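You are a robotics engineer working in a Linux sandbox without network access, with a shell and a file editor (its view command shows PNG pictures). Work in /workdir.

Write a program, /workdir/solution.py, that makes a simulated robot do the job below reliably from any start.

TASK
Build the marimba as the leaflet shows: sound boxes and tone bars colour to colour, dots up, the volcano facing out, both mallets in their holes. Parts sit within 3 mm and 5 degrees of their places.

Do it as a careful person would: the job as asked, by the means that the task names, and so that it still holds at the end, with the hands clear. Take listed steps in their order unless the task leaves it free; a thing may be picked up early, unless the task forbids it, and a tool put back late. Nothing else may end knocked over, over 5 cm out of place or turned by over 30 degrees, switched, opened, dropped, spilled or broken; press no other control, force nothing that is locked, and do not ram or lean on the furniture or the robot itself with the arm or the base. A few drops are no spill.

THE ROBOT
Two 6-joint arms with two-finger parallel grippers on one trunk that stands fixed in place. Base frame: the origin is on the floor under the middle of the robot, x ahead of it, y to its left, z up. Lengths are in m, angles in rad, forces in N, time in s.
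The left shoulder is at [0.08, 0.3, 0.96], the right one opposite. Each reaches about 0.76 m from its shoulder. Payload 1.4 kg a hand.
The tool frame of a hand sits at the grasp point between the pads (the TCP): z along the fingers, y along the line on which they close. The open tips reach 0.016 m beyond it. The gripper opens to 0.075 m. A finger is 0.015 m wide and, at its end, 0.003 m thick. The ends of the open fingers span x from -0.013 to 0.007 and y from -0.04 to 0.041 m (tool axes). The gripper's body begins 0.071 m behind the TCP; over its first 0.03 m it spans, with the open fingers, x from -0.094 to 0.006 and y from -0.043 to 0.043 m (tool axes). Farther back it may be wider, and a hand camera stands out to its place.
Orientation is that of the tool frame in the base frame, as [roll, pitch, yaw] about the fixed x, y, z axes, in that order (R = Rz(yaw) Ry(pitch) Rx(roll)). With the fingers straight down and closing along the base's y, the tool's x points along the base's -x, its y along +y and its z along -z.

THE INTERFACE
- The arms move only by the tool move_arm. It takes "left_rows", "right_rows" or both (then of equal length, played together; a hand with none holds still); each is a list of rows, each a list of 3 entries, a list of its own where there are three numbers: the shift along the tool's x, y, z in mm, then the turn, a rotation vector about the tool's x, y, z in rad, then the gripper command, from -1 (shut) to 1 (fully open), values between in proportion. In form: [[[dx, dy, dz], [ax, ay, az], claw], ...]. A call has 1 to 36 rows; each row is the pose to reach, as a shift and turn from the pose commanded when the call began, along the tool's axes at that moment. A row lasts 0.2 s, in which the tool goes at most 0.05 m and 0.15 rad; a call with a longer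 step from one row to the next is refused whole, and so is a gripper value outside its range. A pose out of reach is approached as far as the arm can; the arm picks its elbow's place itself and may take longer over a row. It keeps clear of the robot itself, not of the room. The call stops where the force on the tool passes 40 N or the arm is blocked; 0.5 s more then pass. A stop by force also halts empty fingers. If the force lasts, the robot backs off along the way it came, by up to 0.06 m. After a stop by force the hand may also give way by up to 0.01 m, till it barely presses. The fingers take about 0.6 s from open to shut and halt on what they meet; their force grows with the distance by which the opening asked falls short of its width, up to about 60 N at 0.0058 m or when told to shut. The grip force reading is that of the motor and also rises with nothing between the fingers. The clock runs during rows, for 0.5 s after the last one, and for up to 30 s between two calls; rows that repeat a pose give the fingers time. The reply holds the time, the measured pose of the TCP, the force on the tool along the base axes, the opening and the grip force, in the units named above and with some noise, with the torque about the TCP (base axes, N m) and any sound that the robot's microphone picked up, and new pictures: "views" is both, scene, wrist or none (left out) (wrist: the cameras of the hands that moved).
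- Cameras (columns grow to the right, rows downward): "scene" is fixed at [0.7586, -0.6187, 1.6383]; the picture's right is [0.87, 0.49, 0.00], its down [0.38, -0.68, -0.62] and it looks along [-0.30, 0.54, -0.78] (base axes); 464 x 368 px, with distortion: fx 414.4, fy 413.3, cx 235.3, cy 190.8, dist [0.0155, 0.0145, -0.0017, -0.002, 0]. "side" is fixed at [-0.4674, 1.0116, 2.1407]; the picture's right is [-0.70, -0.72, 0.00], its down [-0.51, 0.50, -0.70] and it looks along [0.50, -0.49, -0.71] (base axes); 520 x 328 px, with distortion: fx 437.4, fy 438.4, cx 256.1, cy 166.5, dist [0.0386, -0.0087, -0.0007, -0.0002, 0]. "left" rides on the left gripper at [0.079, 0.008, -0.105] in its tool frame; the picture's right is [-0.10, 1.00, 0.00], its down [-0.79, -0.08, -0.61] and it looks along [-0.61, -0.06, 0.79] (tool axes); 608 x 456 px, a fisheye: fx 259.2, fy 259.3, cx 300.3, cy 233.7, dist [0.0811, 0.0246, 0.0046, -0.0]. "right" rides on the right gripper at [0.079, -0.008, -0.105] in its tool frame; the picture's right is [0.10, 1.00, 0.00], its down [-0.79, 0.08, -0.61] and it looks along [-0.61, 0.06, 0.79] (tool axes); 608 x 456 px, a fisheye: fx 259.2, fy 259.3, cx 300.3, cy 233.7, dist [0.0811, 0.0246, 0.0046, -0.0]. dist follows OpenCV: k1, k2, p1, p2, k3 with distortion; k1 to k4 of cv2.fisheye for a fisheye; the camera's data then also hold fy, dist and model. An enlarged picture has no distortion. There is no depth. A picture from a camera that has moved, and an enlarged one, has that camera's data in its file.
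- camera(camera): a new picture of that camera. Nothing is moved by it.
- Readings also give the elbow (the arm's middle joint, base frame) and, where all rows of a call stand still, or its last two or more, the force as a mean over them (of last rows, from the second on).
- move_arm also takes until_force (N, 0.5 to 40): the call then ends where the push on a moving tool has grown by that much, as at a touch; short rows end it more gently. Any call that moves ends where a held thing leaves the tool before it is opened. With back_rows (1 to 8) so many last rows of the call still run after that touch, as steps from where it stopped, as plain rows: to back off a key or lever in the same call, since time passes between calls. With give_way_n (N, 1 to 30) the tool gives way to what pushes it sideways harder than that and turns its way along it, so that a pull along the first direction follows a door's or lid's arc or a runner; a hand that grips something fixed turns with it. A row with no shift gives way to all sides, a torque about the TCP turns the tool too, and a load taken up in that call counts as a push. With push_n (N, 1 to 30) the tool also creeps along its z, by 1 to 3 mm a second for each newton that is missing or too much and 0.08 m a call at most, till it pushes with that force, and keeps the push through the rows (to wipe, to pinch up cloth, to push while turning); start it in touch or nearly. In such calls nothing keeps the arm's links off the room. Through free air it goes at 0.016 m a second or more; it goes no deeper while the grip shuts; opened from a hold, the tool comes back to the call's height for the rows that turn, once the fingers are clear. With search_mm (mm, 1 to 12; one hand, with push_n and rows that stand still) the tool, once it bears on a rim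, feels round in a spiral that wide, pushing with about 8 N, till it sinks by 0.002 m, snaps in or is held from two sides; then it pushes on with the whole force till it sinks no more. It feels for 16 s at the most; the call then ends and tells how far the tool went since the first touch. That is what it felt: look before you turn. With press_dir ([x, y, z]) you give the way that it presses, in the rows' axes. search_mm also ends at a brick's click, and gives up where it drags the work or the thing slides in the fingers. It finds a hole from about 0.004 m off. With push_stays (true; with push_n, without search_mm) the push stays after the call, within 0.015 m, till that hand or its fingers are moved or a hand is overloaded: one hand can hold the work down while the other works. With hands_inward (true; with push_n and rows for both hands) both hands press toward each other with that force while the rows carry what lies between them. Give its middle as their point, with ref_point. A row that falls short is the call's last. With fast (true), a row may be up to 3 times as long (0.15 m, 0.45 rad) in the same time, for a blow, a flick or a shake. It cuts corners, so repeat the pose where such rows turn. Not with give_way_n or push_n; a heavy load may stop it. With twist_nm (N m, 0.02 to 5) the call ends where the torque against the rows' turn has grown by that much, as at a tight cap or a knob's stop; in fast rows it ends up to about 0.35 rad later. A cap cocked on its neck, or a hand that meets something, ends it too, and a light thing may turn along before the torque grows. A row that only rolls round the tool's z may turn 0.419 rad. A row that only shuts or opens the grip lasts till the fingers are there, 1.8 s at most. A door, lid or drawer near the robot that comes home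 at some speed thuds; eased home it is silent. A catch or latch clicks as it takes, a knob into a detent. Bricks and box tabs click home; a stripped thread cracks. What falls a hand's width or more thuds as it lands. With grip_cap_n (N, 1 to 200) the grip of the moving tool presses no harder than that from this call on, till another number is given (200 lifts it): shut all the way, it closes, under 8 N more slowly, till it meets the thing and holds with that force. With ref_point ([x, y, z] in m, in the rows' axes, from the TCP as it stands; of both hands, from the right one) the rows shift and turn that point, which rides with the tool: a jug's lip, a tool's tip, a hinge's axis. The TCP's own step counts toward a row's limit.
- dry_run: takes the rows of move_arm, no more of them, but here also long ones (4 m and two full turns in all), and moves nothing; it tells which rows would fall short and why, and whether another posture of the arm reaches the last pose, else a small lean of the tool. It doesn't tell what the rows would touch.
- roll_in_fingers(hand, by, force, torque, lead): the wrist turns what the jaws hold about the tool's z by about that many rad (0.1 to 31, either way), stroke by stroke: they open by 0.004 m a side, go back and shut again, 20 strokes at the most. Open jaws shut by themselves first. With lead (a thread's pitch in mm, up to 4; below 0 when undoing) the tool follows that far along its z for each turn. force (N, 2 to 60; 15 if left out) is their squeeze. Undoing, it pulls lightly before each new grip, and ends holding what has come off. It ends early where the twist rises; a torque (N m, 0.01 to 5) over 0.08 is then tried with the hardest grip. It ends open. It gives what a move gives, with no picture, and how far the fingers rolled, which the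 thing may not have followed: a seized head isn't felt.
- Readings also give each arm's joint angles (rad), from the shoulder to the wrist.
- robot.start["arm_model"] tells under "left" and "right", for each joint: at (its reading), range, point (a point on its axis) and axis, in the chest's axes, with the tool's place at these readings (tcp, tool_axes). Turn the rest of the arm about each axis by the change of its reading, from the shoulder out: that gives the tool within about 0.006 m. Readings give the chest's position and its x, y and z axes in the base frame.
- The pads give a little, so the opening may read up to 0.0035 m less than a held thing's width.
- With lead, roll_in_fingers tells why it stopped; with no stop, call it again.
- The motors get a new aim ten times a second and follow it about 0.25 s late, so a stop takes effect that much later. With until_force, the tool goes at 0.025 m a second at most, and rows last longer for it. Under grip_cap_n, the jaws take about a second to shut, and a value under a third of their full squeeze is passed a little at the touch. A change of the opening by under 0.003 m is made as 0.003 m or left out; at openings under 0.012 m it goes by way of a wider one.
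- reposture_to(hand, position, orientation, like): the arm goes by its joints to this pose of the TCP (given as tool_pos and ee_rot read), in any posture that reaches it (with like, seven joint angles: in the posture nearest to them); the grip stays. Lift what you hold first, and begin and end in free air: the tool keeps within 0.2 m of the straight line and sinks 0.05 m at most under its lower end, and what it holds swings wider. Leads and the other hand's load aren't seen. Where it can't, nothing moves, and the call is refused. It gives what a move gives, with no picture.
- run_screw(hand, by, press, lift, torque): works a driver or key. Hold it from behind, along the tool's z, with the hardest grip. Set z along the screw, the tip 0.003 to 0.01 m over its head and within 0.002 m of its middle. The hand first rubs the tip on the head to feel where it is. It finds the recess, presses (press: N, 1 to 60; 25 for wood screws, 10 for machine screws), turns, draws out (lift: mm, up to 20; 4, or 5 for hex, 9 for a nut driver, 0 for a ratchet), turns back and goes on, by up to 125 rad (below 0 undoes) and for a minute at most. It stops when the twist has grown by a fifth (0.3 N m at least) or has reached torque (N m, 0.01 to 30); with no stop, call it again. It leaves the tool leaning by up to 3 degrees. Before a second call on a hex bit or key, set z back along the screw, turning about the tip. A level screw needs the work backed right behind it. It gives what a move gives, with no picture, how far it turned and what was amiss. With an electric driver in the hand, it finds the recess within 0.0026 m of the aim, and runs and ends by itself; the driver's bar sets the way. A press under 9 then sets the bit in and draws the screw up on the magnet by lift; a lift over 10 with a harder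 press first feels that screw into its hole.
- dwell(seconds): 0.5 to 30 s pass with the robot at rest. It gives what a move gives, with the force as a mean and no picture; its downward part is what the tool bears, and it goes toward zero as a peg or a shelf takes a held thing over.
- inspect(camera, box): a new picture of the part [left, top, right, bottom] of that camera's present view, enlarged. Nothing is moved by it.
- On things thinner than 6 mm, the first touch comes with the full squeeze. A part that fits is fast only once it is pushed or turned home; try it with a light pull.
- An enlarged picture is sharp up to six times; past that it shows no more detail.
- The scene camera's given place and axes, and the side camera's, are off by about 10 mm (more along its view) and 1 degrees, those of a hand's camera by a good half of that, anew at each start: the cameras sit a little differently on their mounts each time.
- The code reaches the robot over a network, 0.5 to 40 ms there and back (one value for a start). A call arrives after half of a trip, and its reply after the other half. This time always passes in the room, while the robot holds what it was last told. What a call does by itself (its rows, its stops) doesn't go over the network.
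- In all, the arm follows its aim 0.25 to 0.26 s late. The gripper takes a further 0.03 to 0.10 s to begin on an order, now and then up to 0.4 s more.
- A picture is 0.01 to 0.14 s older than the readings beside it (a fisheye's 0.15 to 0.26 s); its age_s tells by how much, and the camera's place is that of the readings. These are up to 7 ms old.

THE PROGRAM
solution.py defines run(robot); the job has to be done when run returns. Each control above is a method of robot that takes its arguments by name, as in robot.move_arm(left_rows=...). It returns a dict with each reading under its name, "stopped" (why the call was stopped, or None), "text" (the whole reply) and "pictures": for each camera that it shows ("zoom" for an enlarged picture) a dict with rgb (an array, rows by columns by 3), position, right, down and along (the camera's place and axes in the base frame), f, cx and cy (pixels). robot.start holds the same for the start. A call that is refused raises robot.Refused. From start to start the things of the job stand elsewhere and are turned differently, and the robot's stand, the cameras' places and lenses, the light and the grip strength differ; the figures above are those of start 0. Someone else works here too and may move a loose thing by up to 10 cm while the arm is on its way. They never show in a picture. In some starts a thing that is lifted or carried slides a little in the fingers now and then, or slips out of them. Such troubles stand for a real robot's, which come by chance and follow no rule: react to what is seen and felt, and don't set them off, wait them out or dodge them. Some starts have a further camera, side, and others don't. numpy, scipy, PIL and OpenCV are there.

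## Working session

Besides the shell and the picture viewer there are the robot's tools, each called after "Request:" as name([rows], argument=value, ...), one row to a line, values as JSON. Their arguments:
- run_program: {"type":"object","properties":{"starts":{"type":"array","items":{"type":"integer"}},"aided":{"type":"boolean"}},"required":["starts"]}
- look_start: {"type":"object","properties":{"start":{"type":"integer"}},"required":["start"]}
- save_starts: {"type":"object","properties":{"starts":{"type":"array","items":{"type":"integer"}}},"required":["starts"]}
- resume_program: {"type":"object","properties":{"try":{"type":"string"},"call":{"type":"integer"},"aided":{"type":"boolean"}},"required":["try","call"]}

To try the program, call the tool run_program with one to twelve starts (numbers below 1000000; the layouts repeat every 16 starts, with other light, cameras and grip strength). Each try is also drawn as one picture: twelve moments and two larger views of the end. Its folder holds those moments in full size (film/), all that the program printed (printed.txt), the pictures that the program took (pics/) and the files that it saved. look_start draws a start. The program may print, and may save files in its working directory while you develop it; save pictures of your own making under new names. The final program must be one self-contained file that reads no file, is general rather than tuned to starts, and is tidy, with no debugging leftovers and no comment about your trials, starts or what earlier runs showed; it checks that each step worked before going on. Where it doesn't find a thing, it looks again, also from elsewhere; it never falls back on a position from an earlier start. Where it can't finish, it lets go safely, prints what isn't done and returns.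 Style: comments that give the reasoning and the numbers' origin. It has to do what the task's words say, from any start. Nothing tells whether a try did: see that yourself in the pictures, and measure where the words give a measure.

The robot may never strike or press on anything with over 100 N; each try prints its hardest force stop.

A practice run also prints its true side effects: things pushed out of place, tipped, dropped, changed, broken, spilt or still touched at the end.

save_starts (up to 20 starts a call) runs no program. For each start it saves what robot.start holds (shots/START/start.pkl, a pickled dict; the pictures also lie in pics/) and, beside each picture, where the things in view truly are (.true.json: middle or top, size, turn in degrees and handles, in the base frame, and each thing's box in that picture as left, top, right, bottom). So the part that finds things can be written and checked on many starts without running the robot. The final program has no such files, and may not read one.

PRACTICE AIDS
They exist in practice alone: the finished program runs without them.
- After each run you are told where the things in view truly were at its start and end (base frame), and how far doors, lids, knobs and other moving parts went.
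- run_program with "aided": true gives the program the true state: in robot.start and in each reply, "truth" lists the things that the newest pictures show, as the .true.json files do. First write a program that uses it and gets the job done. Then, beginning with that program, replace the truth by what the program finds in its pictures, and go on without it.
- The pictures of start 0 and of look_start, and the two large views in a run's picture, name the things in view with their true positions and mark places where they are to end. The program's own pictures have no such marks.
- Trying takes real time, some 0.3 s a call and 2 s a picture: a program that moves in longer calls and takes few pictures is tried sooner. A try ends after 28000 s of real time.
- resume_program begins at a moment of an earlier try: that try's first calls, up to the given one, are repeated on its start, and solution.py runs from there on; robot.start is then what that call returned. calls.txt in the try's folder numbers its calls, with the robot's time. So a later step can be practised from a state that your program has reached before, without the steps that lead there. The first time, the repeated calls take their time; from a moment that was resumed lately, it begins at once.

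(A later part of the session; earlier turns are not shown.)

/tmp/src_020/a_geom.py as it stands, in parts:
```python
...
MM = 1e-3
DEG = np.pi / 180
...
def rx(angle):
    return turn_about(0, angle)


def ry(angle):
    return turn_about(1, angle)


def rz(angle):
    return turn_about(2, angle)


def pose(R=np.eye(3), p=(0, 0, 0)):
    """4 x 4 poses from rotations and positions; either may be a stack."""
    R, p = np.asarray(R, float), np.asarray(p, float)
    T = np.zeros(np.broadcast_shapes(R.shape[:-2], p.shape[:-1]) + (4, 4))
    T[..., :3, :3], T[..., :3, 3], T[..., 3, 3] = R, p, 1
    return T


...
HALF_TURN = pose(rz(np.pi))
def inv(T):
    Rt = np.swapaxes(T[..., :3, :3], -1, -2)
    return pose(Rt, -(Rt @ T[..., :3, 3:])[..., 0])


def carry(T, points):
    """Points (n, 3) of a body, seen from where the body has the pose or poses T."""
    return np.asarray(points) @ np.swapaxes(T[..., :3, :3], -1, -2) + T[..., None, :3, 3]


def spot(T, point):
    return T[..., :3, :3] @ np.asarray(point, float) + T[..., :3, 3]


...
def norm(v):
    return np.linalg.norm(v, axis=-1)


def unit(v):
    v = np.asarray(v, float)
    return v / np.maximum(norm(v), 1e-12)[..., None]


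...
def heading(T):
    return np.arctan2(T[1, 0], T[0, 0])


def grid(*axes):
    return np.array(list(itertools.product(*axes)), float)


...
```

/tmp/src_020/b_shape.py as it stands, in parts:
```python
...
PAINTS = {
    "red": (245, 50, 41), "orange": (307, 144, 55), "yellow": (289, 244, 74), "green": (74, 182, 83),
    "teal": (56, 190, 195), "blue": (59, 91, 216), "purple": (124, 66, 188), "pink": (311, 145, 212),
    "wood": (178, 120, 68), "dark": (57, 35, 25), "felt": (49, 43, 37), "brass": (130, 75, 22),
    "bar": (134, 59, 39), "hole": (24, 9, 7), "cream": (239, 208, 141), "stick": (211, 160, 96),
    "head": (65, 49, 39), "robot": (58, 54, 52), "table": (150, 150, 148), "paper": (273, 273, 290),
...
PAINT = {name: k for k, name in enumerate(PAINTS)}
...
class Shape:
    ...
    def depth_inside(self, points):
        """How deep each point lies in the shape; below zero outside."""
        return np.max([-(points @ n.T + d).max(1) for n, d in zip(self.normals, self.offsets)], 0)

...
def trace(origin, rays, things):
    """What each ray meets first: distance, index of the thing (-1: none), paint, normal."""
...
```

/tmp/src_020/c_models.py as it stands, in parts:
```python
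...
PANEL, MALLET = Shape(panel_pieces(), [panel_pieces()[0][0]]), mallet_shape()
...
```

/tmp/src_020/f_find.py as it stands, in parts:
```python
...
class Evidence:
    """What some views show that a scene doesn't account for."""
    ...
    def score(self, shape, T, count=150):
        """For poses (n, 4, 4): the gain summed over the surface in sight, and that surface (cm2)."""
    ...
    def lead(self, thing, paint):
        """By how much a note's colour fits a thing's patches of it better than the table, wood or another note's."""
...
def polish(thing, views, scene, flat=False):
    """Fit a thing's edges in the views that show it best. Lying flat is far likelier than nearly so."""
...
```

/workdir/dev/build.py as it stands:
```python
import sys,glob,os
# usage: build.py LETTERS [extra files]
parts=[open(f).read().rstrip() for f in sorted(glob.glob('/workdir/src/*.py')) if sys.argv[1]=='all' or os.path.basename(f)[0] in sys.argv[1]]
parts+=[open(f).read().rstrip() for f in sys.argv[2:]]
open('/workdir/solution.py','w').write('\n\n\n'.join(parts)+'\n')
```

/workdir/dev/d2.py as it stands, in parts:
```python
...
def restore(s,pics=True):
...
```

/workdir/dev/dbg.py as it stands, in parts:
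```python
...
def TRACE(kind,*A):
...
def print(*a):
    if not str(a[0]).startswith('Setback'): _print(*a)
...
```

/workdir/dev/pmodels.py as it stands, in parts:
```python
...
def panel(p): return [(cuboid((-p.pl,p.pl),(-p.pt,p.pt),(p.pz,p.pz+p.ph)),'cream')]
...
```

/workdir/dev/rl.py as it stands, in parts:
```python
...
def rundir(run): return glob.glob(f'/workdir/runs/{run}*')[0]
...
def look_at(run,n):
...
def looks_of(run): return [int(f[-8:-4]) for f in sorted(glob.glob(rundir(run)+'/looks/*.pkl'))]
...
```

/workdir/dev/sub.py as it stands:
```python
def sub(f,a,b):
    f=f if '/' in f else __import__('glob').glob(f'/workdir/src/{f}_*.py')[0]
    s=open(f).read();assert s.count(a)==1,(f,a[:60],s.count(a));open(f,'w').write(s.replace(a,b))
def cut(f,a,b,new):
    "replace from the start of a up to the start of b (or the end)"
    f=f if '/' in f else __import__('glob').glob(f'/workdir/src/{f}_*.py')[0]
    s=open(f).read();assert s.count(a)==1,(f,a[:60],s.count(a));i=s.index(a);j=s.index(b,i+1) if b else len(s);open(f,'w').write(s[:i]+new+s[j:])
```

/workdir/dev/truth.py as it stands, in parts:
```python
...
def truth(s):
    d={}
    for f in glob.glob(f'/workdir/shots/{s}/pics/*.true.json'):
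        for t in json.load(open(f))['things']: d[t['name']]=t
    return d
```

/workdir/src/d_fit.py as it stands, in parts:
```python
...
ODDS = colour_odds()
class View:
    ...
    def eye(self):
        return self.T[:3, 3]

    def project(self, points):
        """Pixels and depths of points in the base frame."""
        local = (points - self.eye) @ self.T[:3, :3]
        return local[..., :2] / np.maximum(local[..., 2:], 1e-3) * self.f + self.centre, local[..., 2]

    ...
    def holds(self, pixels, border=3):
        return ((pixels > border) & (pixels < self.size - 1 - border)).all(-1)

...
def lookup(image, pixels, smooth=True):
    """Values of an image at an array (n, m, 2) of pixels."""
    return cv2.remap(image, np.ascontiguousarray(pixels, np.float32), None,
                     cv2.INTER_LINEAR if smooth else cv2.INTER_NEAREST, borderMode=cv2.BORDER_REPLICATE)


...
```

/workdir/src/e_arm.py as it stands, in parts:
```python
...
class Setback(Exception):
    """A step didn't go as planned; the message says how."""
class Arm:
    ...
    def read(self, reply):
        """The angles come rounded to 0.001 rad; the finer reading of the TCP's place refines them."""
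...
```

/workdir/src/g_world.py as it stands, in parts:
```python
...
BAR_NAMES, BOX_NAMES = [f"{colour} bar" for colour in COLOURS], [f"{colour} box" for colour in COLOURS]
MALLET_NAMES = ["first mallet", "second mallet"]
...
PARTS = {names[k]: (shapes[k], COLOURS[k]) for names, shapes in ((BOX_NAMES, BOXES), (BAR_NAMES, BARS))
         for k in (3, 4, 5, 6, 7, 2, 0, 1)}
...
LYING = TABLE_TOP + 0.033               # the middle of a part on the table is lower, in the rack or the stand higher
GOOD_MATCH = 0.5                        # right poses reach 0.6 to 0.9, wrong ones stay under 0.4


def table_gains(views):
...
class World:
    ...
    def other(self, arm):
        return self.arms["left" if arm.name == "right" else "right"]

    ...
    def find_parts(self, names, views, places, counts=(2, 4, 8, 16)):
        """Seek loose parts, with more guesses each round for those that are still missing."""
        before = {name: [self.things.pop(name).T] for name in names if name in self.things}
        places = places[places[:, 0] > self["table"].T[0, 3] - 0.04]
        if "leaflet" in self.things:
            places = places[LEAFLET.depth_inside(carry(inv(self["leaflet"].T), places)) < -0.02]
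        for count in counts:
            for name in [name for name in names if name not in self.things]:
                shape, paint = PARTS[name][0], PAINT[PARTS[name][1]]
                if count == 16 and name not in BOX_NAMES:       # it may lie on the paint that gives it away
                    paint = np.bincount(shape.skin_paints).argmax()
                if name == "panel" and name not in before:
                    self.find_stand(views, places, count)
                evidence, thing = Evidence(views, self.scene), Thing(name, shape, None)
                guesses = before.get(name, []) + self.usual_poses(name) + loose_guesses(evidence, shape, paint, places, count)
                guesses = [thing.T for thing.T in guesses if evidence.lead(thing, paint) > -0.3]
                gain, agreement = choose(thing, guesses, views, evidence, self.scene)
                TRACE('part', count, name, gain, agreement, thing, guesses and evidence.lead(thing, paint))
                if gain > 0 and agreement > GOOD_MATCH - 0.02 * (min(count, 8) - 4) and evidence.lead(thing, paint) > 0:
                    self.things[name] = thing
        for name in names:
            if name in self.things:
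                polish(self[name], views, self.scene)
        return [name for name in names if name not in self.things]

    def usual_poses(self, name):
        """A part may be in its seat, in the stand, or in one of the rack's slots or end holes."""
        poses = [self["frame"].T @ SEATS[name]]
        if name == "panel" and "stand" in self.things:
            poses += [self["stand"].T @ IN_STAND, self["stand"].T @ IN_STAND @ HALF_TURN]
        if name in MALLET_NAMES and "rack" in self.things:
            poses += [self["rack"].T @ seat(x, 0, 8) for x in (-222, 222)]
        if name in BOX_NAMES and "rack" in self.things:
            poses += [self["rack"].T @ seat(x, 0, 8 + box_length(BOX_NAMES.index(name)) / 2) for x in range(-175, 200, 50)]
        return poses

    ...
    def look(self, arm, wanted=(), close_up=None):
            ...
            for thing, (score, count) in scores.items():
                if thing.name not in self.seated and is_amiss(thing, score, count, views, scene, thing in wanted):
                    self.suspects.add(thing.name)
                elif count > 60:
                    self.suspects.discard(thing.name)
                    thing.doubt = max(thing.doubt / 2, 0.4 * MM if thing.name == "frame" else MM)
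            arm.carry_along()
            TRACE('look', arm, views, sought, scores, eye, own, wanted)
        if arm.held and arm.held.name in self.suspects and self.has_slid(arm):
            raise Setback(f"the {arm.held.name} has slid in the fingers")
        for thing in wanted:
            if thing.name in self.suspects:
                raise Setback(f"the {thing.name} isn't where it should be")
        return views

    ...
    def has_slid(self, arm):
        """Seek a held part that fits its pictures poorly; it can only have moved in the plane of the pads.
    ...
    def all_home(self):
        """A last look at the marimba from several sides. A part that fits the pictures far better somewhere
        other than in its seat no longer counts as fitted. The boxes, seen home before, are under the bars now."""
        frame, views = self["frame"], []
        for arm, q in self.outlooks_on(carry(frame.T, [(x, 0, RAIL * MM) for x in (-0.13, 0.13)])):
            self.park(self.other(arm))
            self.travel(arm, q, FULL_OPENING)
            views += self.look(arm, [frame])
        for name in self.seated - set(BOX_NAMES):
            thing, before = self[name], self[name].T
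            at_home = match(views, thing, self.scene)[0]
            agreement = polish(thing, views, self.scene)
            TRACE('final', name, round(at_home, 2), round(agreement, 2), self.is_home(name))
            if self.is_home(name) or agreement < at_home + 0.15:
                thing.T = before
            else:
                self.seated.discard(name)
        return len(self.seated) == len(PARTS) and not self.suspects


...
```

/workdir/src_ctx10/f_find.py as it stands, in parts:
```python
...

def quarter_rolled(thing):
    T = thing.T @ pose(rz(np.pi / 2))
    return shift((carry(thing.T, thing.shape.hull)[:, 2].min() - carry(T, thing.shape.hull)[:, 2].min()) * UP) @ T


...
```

View /workdir/v/s.png

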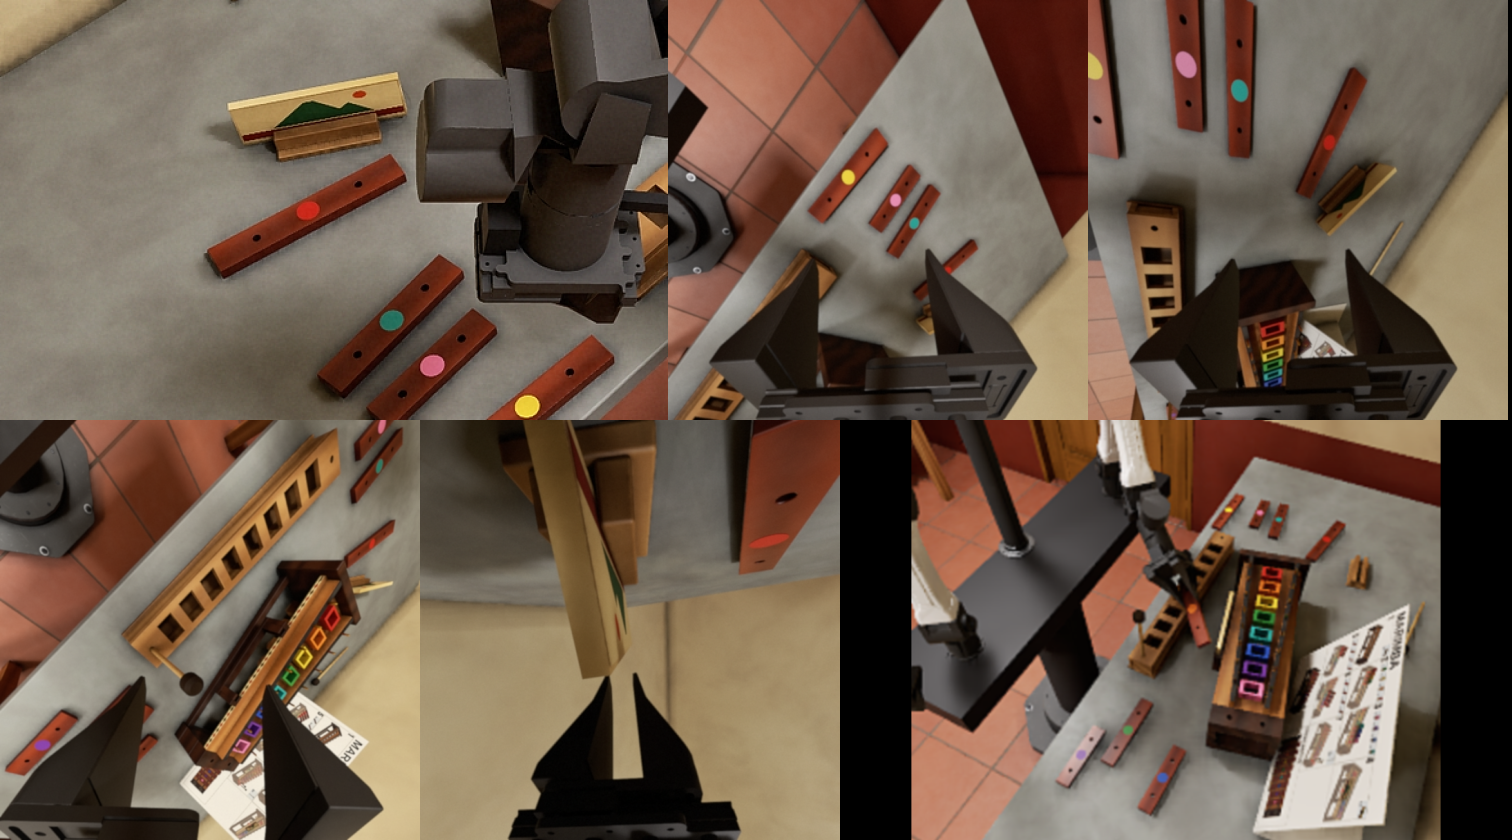

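```bash
cd /workdir; export OMP_NUM_THREADS=1; PYTHONPATH=dev python - <<'EOF'
from sub import *
sub('f','''def quarter_rolled(thing):''','''def could_rest(thing, scene):
    """Whether a part is sunk into nothing, and touches something on all sides of its middle or near that."""
    points = carry(thing.T, thing.shape.skin[:1200])
    depth = np.max([other.shape.depth_inside(carry(inv(other.T), points)) for other in scene if other is not thing], 0)
    feet = (points[depth > -5 * MM] - thing.centre) @ rz(np.arange(12) * 30 * DEG)[:, :, 0].T
    return (depth > 3 * MM).mean() < 0.03 and len(feet) > 0 and feet.max(0).min() > -0.4 * thing.shape.radius


def turn_to_picture(panel, views, scene):
    """The panel's outline is the same in four attitudes, so its picture has to tell them apart. Each point of that
    votes for an attitude if it shows its own paint and against if it shows bare wood; one square view of it is
    worth 1, and stray votes add up to 0.05. Gives the turn to a clearly better attitude, or None."""
    turns, votes = [np.eye(4), HALF_TURN, pose(rx(np.pi)), pose(ry(np.pi))], np.array([0.12, 0.04, 0, 0])
    evidence, painted = Evidence(views, [thing for thing in scene if thing is not panel]), PANEL.skin_paints != PAINT["cream"]
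    paints = [PANEL.skin_paints[painted]] + [PAINT[name] for name in ("cream", "wood", "robot", "dark", "table")]
    for (k, T), chart in itertools.product(enumerate(panel.T @ turns), evidence.charts):
        points, normals = carry(T, PANEL.skin[painted]).T, T[:3, :3] @ PANEL.skin_normals[painted].T
        _, gains, weights = zip(*(evidence.read(chart, points, paint, normals) for paint in paints))
        votes[k] += np.array([1, -1, -1, 0, 0, 0])[np.argmax(gains, 0)] @ weights[0] / painted.sum()
    TRACE('votes', np.round(votes, 2).tolist())
    return turns[votes.argmax()] if votes.argmax() else None


def quarter_rolled(thing):''')
sub('g','''                if gain > 0 and agreement > GOOD_MATCH - 0.02 * (min(count, 8) - 4) and evidence.lead(thing, paint) > 0:
                    self.things[name] = thing
        for name in names:
            if name in self.things:
                polish(self[name], views, self.scene)
''','''                if (gain > LEAST_GAIN and agreement > GOOD_MATCH - 0.02 * (min(count, 8) - 4)
                        and evidence.lead(thing, paint) > 0 and self.could_be(thing)):
                    self.things[name] = thing
        for name in names:
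            if name in self.things:
                self.face_about(self[name], views)
                polish(self[name], views, self.scene)
''')
sub('g','''    def usual_poses(self, name):''','''    def could_be(self, thing):
        """The shapes have no real holes, so a mallet that stands in one would count as sunk in."""
        return could_rest(thing, self.scene) or thing.shape is MALLET and any(
            norm(thing.centre - spot(T, MALLET.middle)) < 0.03 for name in MALLET_NAMES for T in self.usual_poses(name))

    def face_about(self, thing, views):
        """If the thing is the panel and proves to be another way round, correct that; gives whether it was."""
        turn, holder = turn_to_picture(thing, views, self.scene) if thing.shape is PANEL else None, self.holder(thing)
        if turn is not None:
            thing.T = thing.T @ turn
            self.seated.discard(thing.name)
            if holder:
                holder.hold = holder.hold @ turn
        return turn is not None

    def usual_poses(self, name):''')
sub('g','''        if arm.held and arm.held.name in self.suspects and self.has_slid(arm):
''','''        if any(self.face_about(thing, views) for thing in wanted):
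            self.attempt = None
            raise Setback("the panel is another way round")
        if arm.held and arm.held.name in self.suspects and self.has_slid(arm):
''')
sub('g','''GOOD_MATCH = 0.5                        # right poses reach 0.6 to 0.9, wrong ones stay under 0.4
''','''GOOD_MATCH = 0.5                        # right poses reach 0.6 to 0.9, wrong ones stay under 0.4
LEAST_GAIN = 0.5                        # in log odds; a part that is put where another is known to be gains nothing
''')
sub('g','''        for name in self.seated - set(BOX_NAMES):
            thing, before = self[name], self[name].T
''','''        self.face_about(self["panel"], views)
        for name in self.seated - set(BOX_NAMES):
            thing, before = self[name], self[name].T
''')
EOF
python dev/build.py all dev/dbg.py; cd dev; cat > pz.py <<'EOF'
"plausibility and gains of the parts in the recorded surveys; the panel's votes"
from d2 import *
for s in map(int,sys.argv[1:]):
    w,views=restore(s);out=[]
    lib.TRACE=lambda k,*a:out.append(str(a[0])) if k=='votes' else 0
    w.face_about(w['panel'],views);gains={}
    for n in PARTS:
        t=w[n];ev=Evidence(views,[x for x in w.scene if x is not t]);tot,seen=ev.score(t.shape,t.T[None],600)[:,0];gains[n]=tot/(seen+5)
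    print(s,out[0],f"{heading(w['panel'].T)/DEG:.0f}",'not plausible:',[n for n in PARTS if not w.could_be(w[n])],'least gains',[(n,round(float(gains[n]),2)) for n in sorted(gains,key=gains.get)[:2]],flush=True)
EOF
python pz.py 0 1 2 3 4 5 6 7 > /tmp/a.txt & python pz.py 8 9 10 11 12 13 14 15 > /tmp/b.txt; wait; cat /tmp/a.txt /tmp/b.txt
```

```text
0 [0.58, 0.04, -0.03, -0.4] -89 not plausible: [] least gains [('first mallet', 1.65), ('second mallet', 2.09)]
1 [0.09, -0.09, -0.2, -0.84] -100 not plausible: [] least gains [('first mallet', 1.71), ('second mallet', 1.72)]
2 [0.02, 0.14, -0.82, -0.16] -90 not plausible: [] least gains [('second mallet', 1.95), ('first mallet', 2.03)]
3 [-0.06, -0.35, -0.47, -0.44] -112 not plausible: [] least gains [('second mallet', 1.78), ('first mallet', 2.2)]
4 [0.3, -0.26, -0.36, -0.5] -60 not plausible: [] least gains [('first mallet', 1.8), ('second mallet', 1.9)]
5 [0.11, 0.24, -0.37, -0.03] -52 not plausible: [] least gains [('red box', 1.94), ('first mallet', 2.24)]
6 [0.41, -0.07, -0.16, -0.8] -84 not plausible: [] least gains [('first mallet', 1.96), ('second mallet', 2.05)]
7 [0.33, -0.32, -0.5, -0.6] -95 not plausible: [] least gains [('orange box', 1.75), ('second mallet', 2.0)]
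8 [0.1, 0.16, -0.52, -0.04] -94 not plausible: [] least gains [('yellow box', 2.41), ('second mallet', 2.51)]
9 [0.31, -0.24, -0.35, -0.9] -67 not plausible: [] least gains [('first mallet', 1.75), ('second mallet', 2.21)]
10 [0.15, -0.21, -0.3, -0.7] -70 not plausible: [] least gains [('second mallet', 1.92), ('first mallet', 2.01)]
11 [0.25, -0.18, -0.29, -0.55] -61 not plausible: [] least gains [('second mallet', 1.43), ('first mallet', 2.1)]
12 [-0.03, -0.09, -0.85, -0.22] 65 not plausible: [] least gains [('second mallet', 1.99), ('first mallet', 2.14)]
13 [0.04, 0.25, -0.61, -0.11] -91 not plausible: [] least gains [('first mallet', 2.34), ('red box', 2.37)]
14 [0.08, 0.21, -0.88, -0.1] -89 not plausible: [] least gains [('second mallet', 2.15), ('red box', 2.35)]
15 [0.3, -0.12, -0.22, -0.44] -118 not plausible: ['pink bar'] least gains [('red box', 1.84), ('first mallet', 2.01)]
```

```bash
cd /workdir/dev; export OMP_NUM_THREADS=1; cat > pq.py <<'EOF'
from rl import *
rows=[]
def rect(v,T):
    g=grid(np.linspace(.036,-.036,216),[-.004],np.linspace(-.086,.086,516))[:,::-1];px=v.project(carry(T,g))[0].reshape(216,516,2);im=np.ascontiguousarray(lookup(v.raw,px)[:,:,::-1])
    codes=lookup(v.codes.astype(np.float32),px,False).astype(int);names=['pine','maroon','red','cream','wood','robot','dark','table'];cl=ODDS[codes][...,[PAINT[n] for n in names]].argmax(-1)
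    im2=np.ascontiguousarray(np.clip(np.array([PAINTS[n] for n in names]),0,255).astype(np.uint8)[cl][:,:,::-1])
    for c in PANEL.corners:
        q=cv2.convexHull(np.int32(np.c_[(c[:,0]+.086)*3000,(.036-c[:,2])*3000]))
        for i in (im,im2): cv2.polylines(i,[q],True,(255,255,0),1)
    return im,im2
ims=[]
for run in ('021_start51','021_start53','021_start57'):
    best=(-1,)
    for n in looks_of(run)[-8:]:
        things,views=look_at(run,n);T=things['panel'].T
        for v in views:
            s=T[:3,3]-v.eye;w=(unit(s)@T[:3,1])*v.f/norm(s)*v.holds(v.project(T[:3,3])[0],60)*(trace(v.eye,unit(s)[None],list(things.values())+v.riders+v.others)[0][0]>norm(s)-.02)
            if w>best[0]: best=(w,v,T)
    ims.append(np.vstack(rect(*best[1:])))
w,views=restore(12);T=w['panel'].T@HALF_TURN;vs=sorted(views,key=lambda v:-(unit(T[:3,3]-v.eye)@T[:3,1])*v.f/norm(T[:3,3]-v.eye)*v.holds(v.project(T[:3,3])[0],30))[:3]
cv2.imwrite('/workdir/v/s.png',np.vstack([np.hstack(ims),np.hstack([np.vstack(rect(v,T)) for v in vs])]))
EOF
python pq.py
```

```text
(no output)
```

View /workdir/v/s.png

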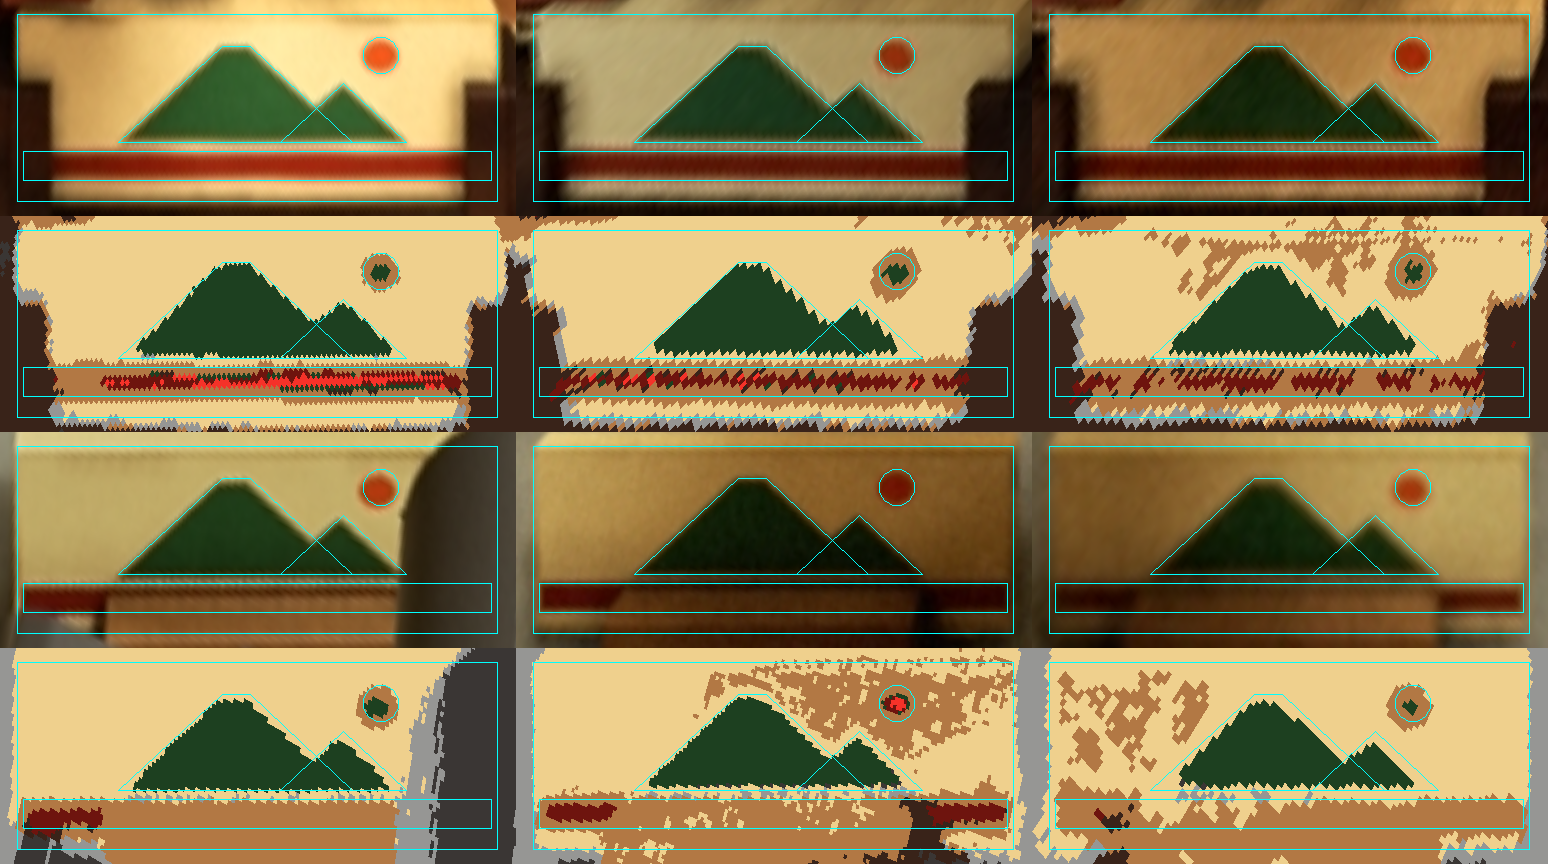

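```bash
cd /workdir; export OMP_NUM_THREADS=1; PYTHONPATH=dev python - <<'EOF'
from sub import *
cut('f','def turn_to_picture(','def quarter_rolled(','''def turn_to_picture(panel, views, scene):
    """The panel's outline is the same in four attitudes, so the volcano has to tell them apart. Green where an attitude
    has the volcano is a vote for it; green beside it and bare wood on it are votes against. One square view is
    worth about 1, and stray votes stay under 0.1. Gives the turn to a clearly better attitude, or None."""
    turns, votes = [np.eye(4), HALF_TURN, pose(rx(np.pi)), pose(ry(np.pi))], np.array([0.15, 0.04, 0, 0])
    evidence, face = Evidence(views, [thing for thing in scene if thing is not panel]), PANEL.skin_normals[:, 1] < -0.9
    volcano, paints = PANEL.skin_paints[face] == PAINT["pine"], np.array(["robot", "dark", "table", "pine", "cream", "wood"])
    for (k, T), chart in itertools.product(enumerate(panel.T @ turns), evidence.charts):
        points, normals = carry(T, PANEL.skin[face]).T, T[:3, :3] @ PANEL.skin_normals[face].T
        index, gains, weights = zip(*(evidence.read(chart, points, PAINT[paint], normals) for paint in paints))
        seen, on = paints[np.argmax(gains, 0)], volcano[index[0]]
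        votes[k] += ((seen == "pine") * (2 * on - 1) - np.isin(seen, ["cream", "wood"]) * on) @ weights[0] / volcano.sum()
    TRACE('votes', np.round(votes, 2).tolist())
    return turns[votes.argmax()] if votes.argmax() else None


''')
EOF
python dev/build.py all dev/dbg.py; cd dev; cat > py.py <<'EOF'
from rl import *
for run in sys.argv[1:]:
    L=open(rundir(run)+'/log.txt').read().splitlines();a=next(i for i,l in enumerate(L) if 'DO | panel' in l);b=next(i for i,l in enumerate(L) if 'put panel' in l)
    ns=[int(l[1:].split()[0]) for l in L[a:b] if ' look ' in l and 'panel' in l];out=[]
    lib.TRACE=lambda k,*a:out.append(np.array(a[0]))
    for n in ns+looks_of(run)[-3:]:
        things,views=look_at(run,n);turn_to_picture(things['panel'],views,list(things.values()))
    print(run,' '.join(f'{o.argmax()}:{o[0]-o[1:].max():.2f}' for o in out),flush=True)
EOF
(python pz.py 0 1 2 3 4 5 6 7 8 9 10 11 12 13 14 15 | cut -d'n' -f1 > /tmp/a.txt &  python py.py 021_start48 021_start61 021_start54 020_start46 021_start49 021_start51 021_start53 021_start57 021_start63 020_start36; wait; cat /tmp/a.txt); python - <<'EOF'
from d2 import *
w,v=restore(15,False);t=w['pink bar'];pts=carry(t.T,t.shape.skin[:1200]);print(t.centre,t.T[2,:3],truth(15).get('pink dotted tone bar'))
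for o in w.scene:
    d=o.shape.depth_inside(carry(inv(o.T),pts))
    if o is not t and d.max()>-.012: print(o.name,d.max(),(d>.003).mean(),(d>-.005).mean())
EOF
```

```text
021_start48 0:0.15 0:0.10 0:0.15 0:0.11 0:0.12 0:0.11 0:0.14 0:0.13 0:0.13 1:-0.03 1:-0.10 1:-0.13 0:0.08 1:-0.92 1:-1.13
021_start61 0:0.13 0:0.13 0:0.13 0:0.14 0:0.12 0:0.12 1:-0.81 1:-0.82 1:-0.82 1:-1.03 1:-1.03 1:-1.00 1:-1.05 1:-0.07 0:0.11 1:-0.11
021_start54 0:0.12 0:0.13 0:0.12 1:-0.69 1:-0.69 1:-0.69 1:-1.16 1:-1.16 1:-1.07 1:-1.10 0:0.11 0:0.11 0:0.11
020_start46 0:0.15 0:0.12 0:0.12 1:-0.49 1:-0.48 1:-0.46 1:-0.57 1:-0.41 0:0.11 1:-0.03
021_start49 0:0.12 0:0.15 0:0.15 0:0.15 0:0.14 0:0.13 0:0.16 0:0.11 0:0.11 0:0.30
021_start51 0:0.10 0:0.10 0:0.11 0:0.11 0:0.11 0:0.11 0:0.08 0:0.12 0:0.12 0:0.12 0:0.47 0:0.46 0:0.42 0:0.48 0:0.54 0:0.11 0:0.08
021_start53 0:0.11 0:0.12 0:0.12 0:0.43 0:0.43 0:0.43 0:0.48 0:0.11 0:0.11 0:0.27
021_start57 0:0.10 0:0.11 0:0.11 0:0.37 0:0.36 0:0.35 0:0.35 0:0.11 0:0.11 0:0.27
021_start63 0:0.09 0:0.10 0:0.11 0:0.10 0:0.10 0:0.10 0:0.11 0:0.11 0:0.11 0:0.14 0:0.14 0:0.10 0:0.10 0:0.11 0:0.11 0:0.34
020_start36 0:0.11 0:0.11 0:0.11 0:0.11 0:0.11 0:0.11 0:0.15 0:0.15 0:0.12 0:0.15 0:0.12 0:0.11 0:0.11
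0 [1.78, 0.04, 0.0, 0.16] -89 
1 [0.91, -0.11, -0.15, -0.2] -100 
2 [0.05, 0.98, -0.14, -0.1] -90 
3 [0.32, -0.4, -0.44, -0.2] -112 
4 [0.61, -0.29, -0.34, -0.16] -60 
5 [0.15, 0.76, -0.06, 0.0] -52 
6 [1.88, -0.07, -0.11, 0.01] -84 
7 [1.06, -0.43, -0.46, -0.1] -95 
8 [0.14, 0.67, -0.14, -0.01] -94 
9 [1.41, -0.23, -0.27, -0.09] -67 
10 [1.15, -0.22, -0.25, -0.17] -70 
11 [1.07, -0.18, -0.23, -0.08] -61 
12 [-0.03, 0.53, -0.25, -0.18] -115 
13 [0.07, 1.18, -0.05, -0.08] -91 
14 [0.13, 1.1, -0.27, -0.03] -89 
15 [0.91, -0.14, -0.18, 0.02] -118 
[0.21 0.37 0.74] [0.04 0.01 1.  ] None
table 0.0036354380202179293 0.09583333333333334 0.5383333333333333
purple box -0.005722770102910335 0.0 0.0
```

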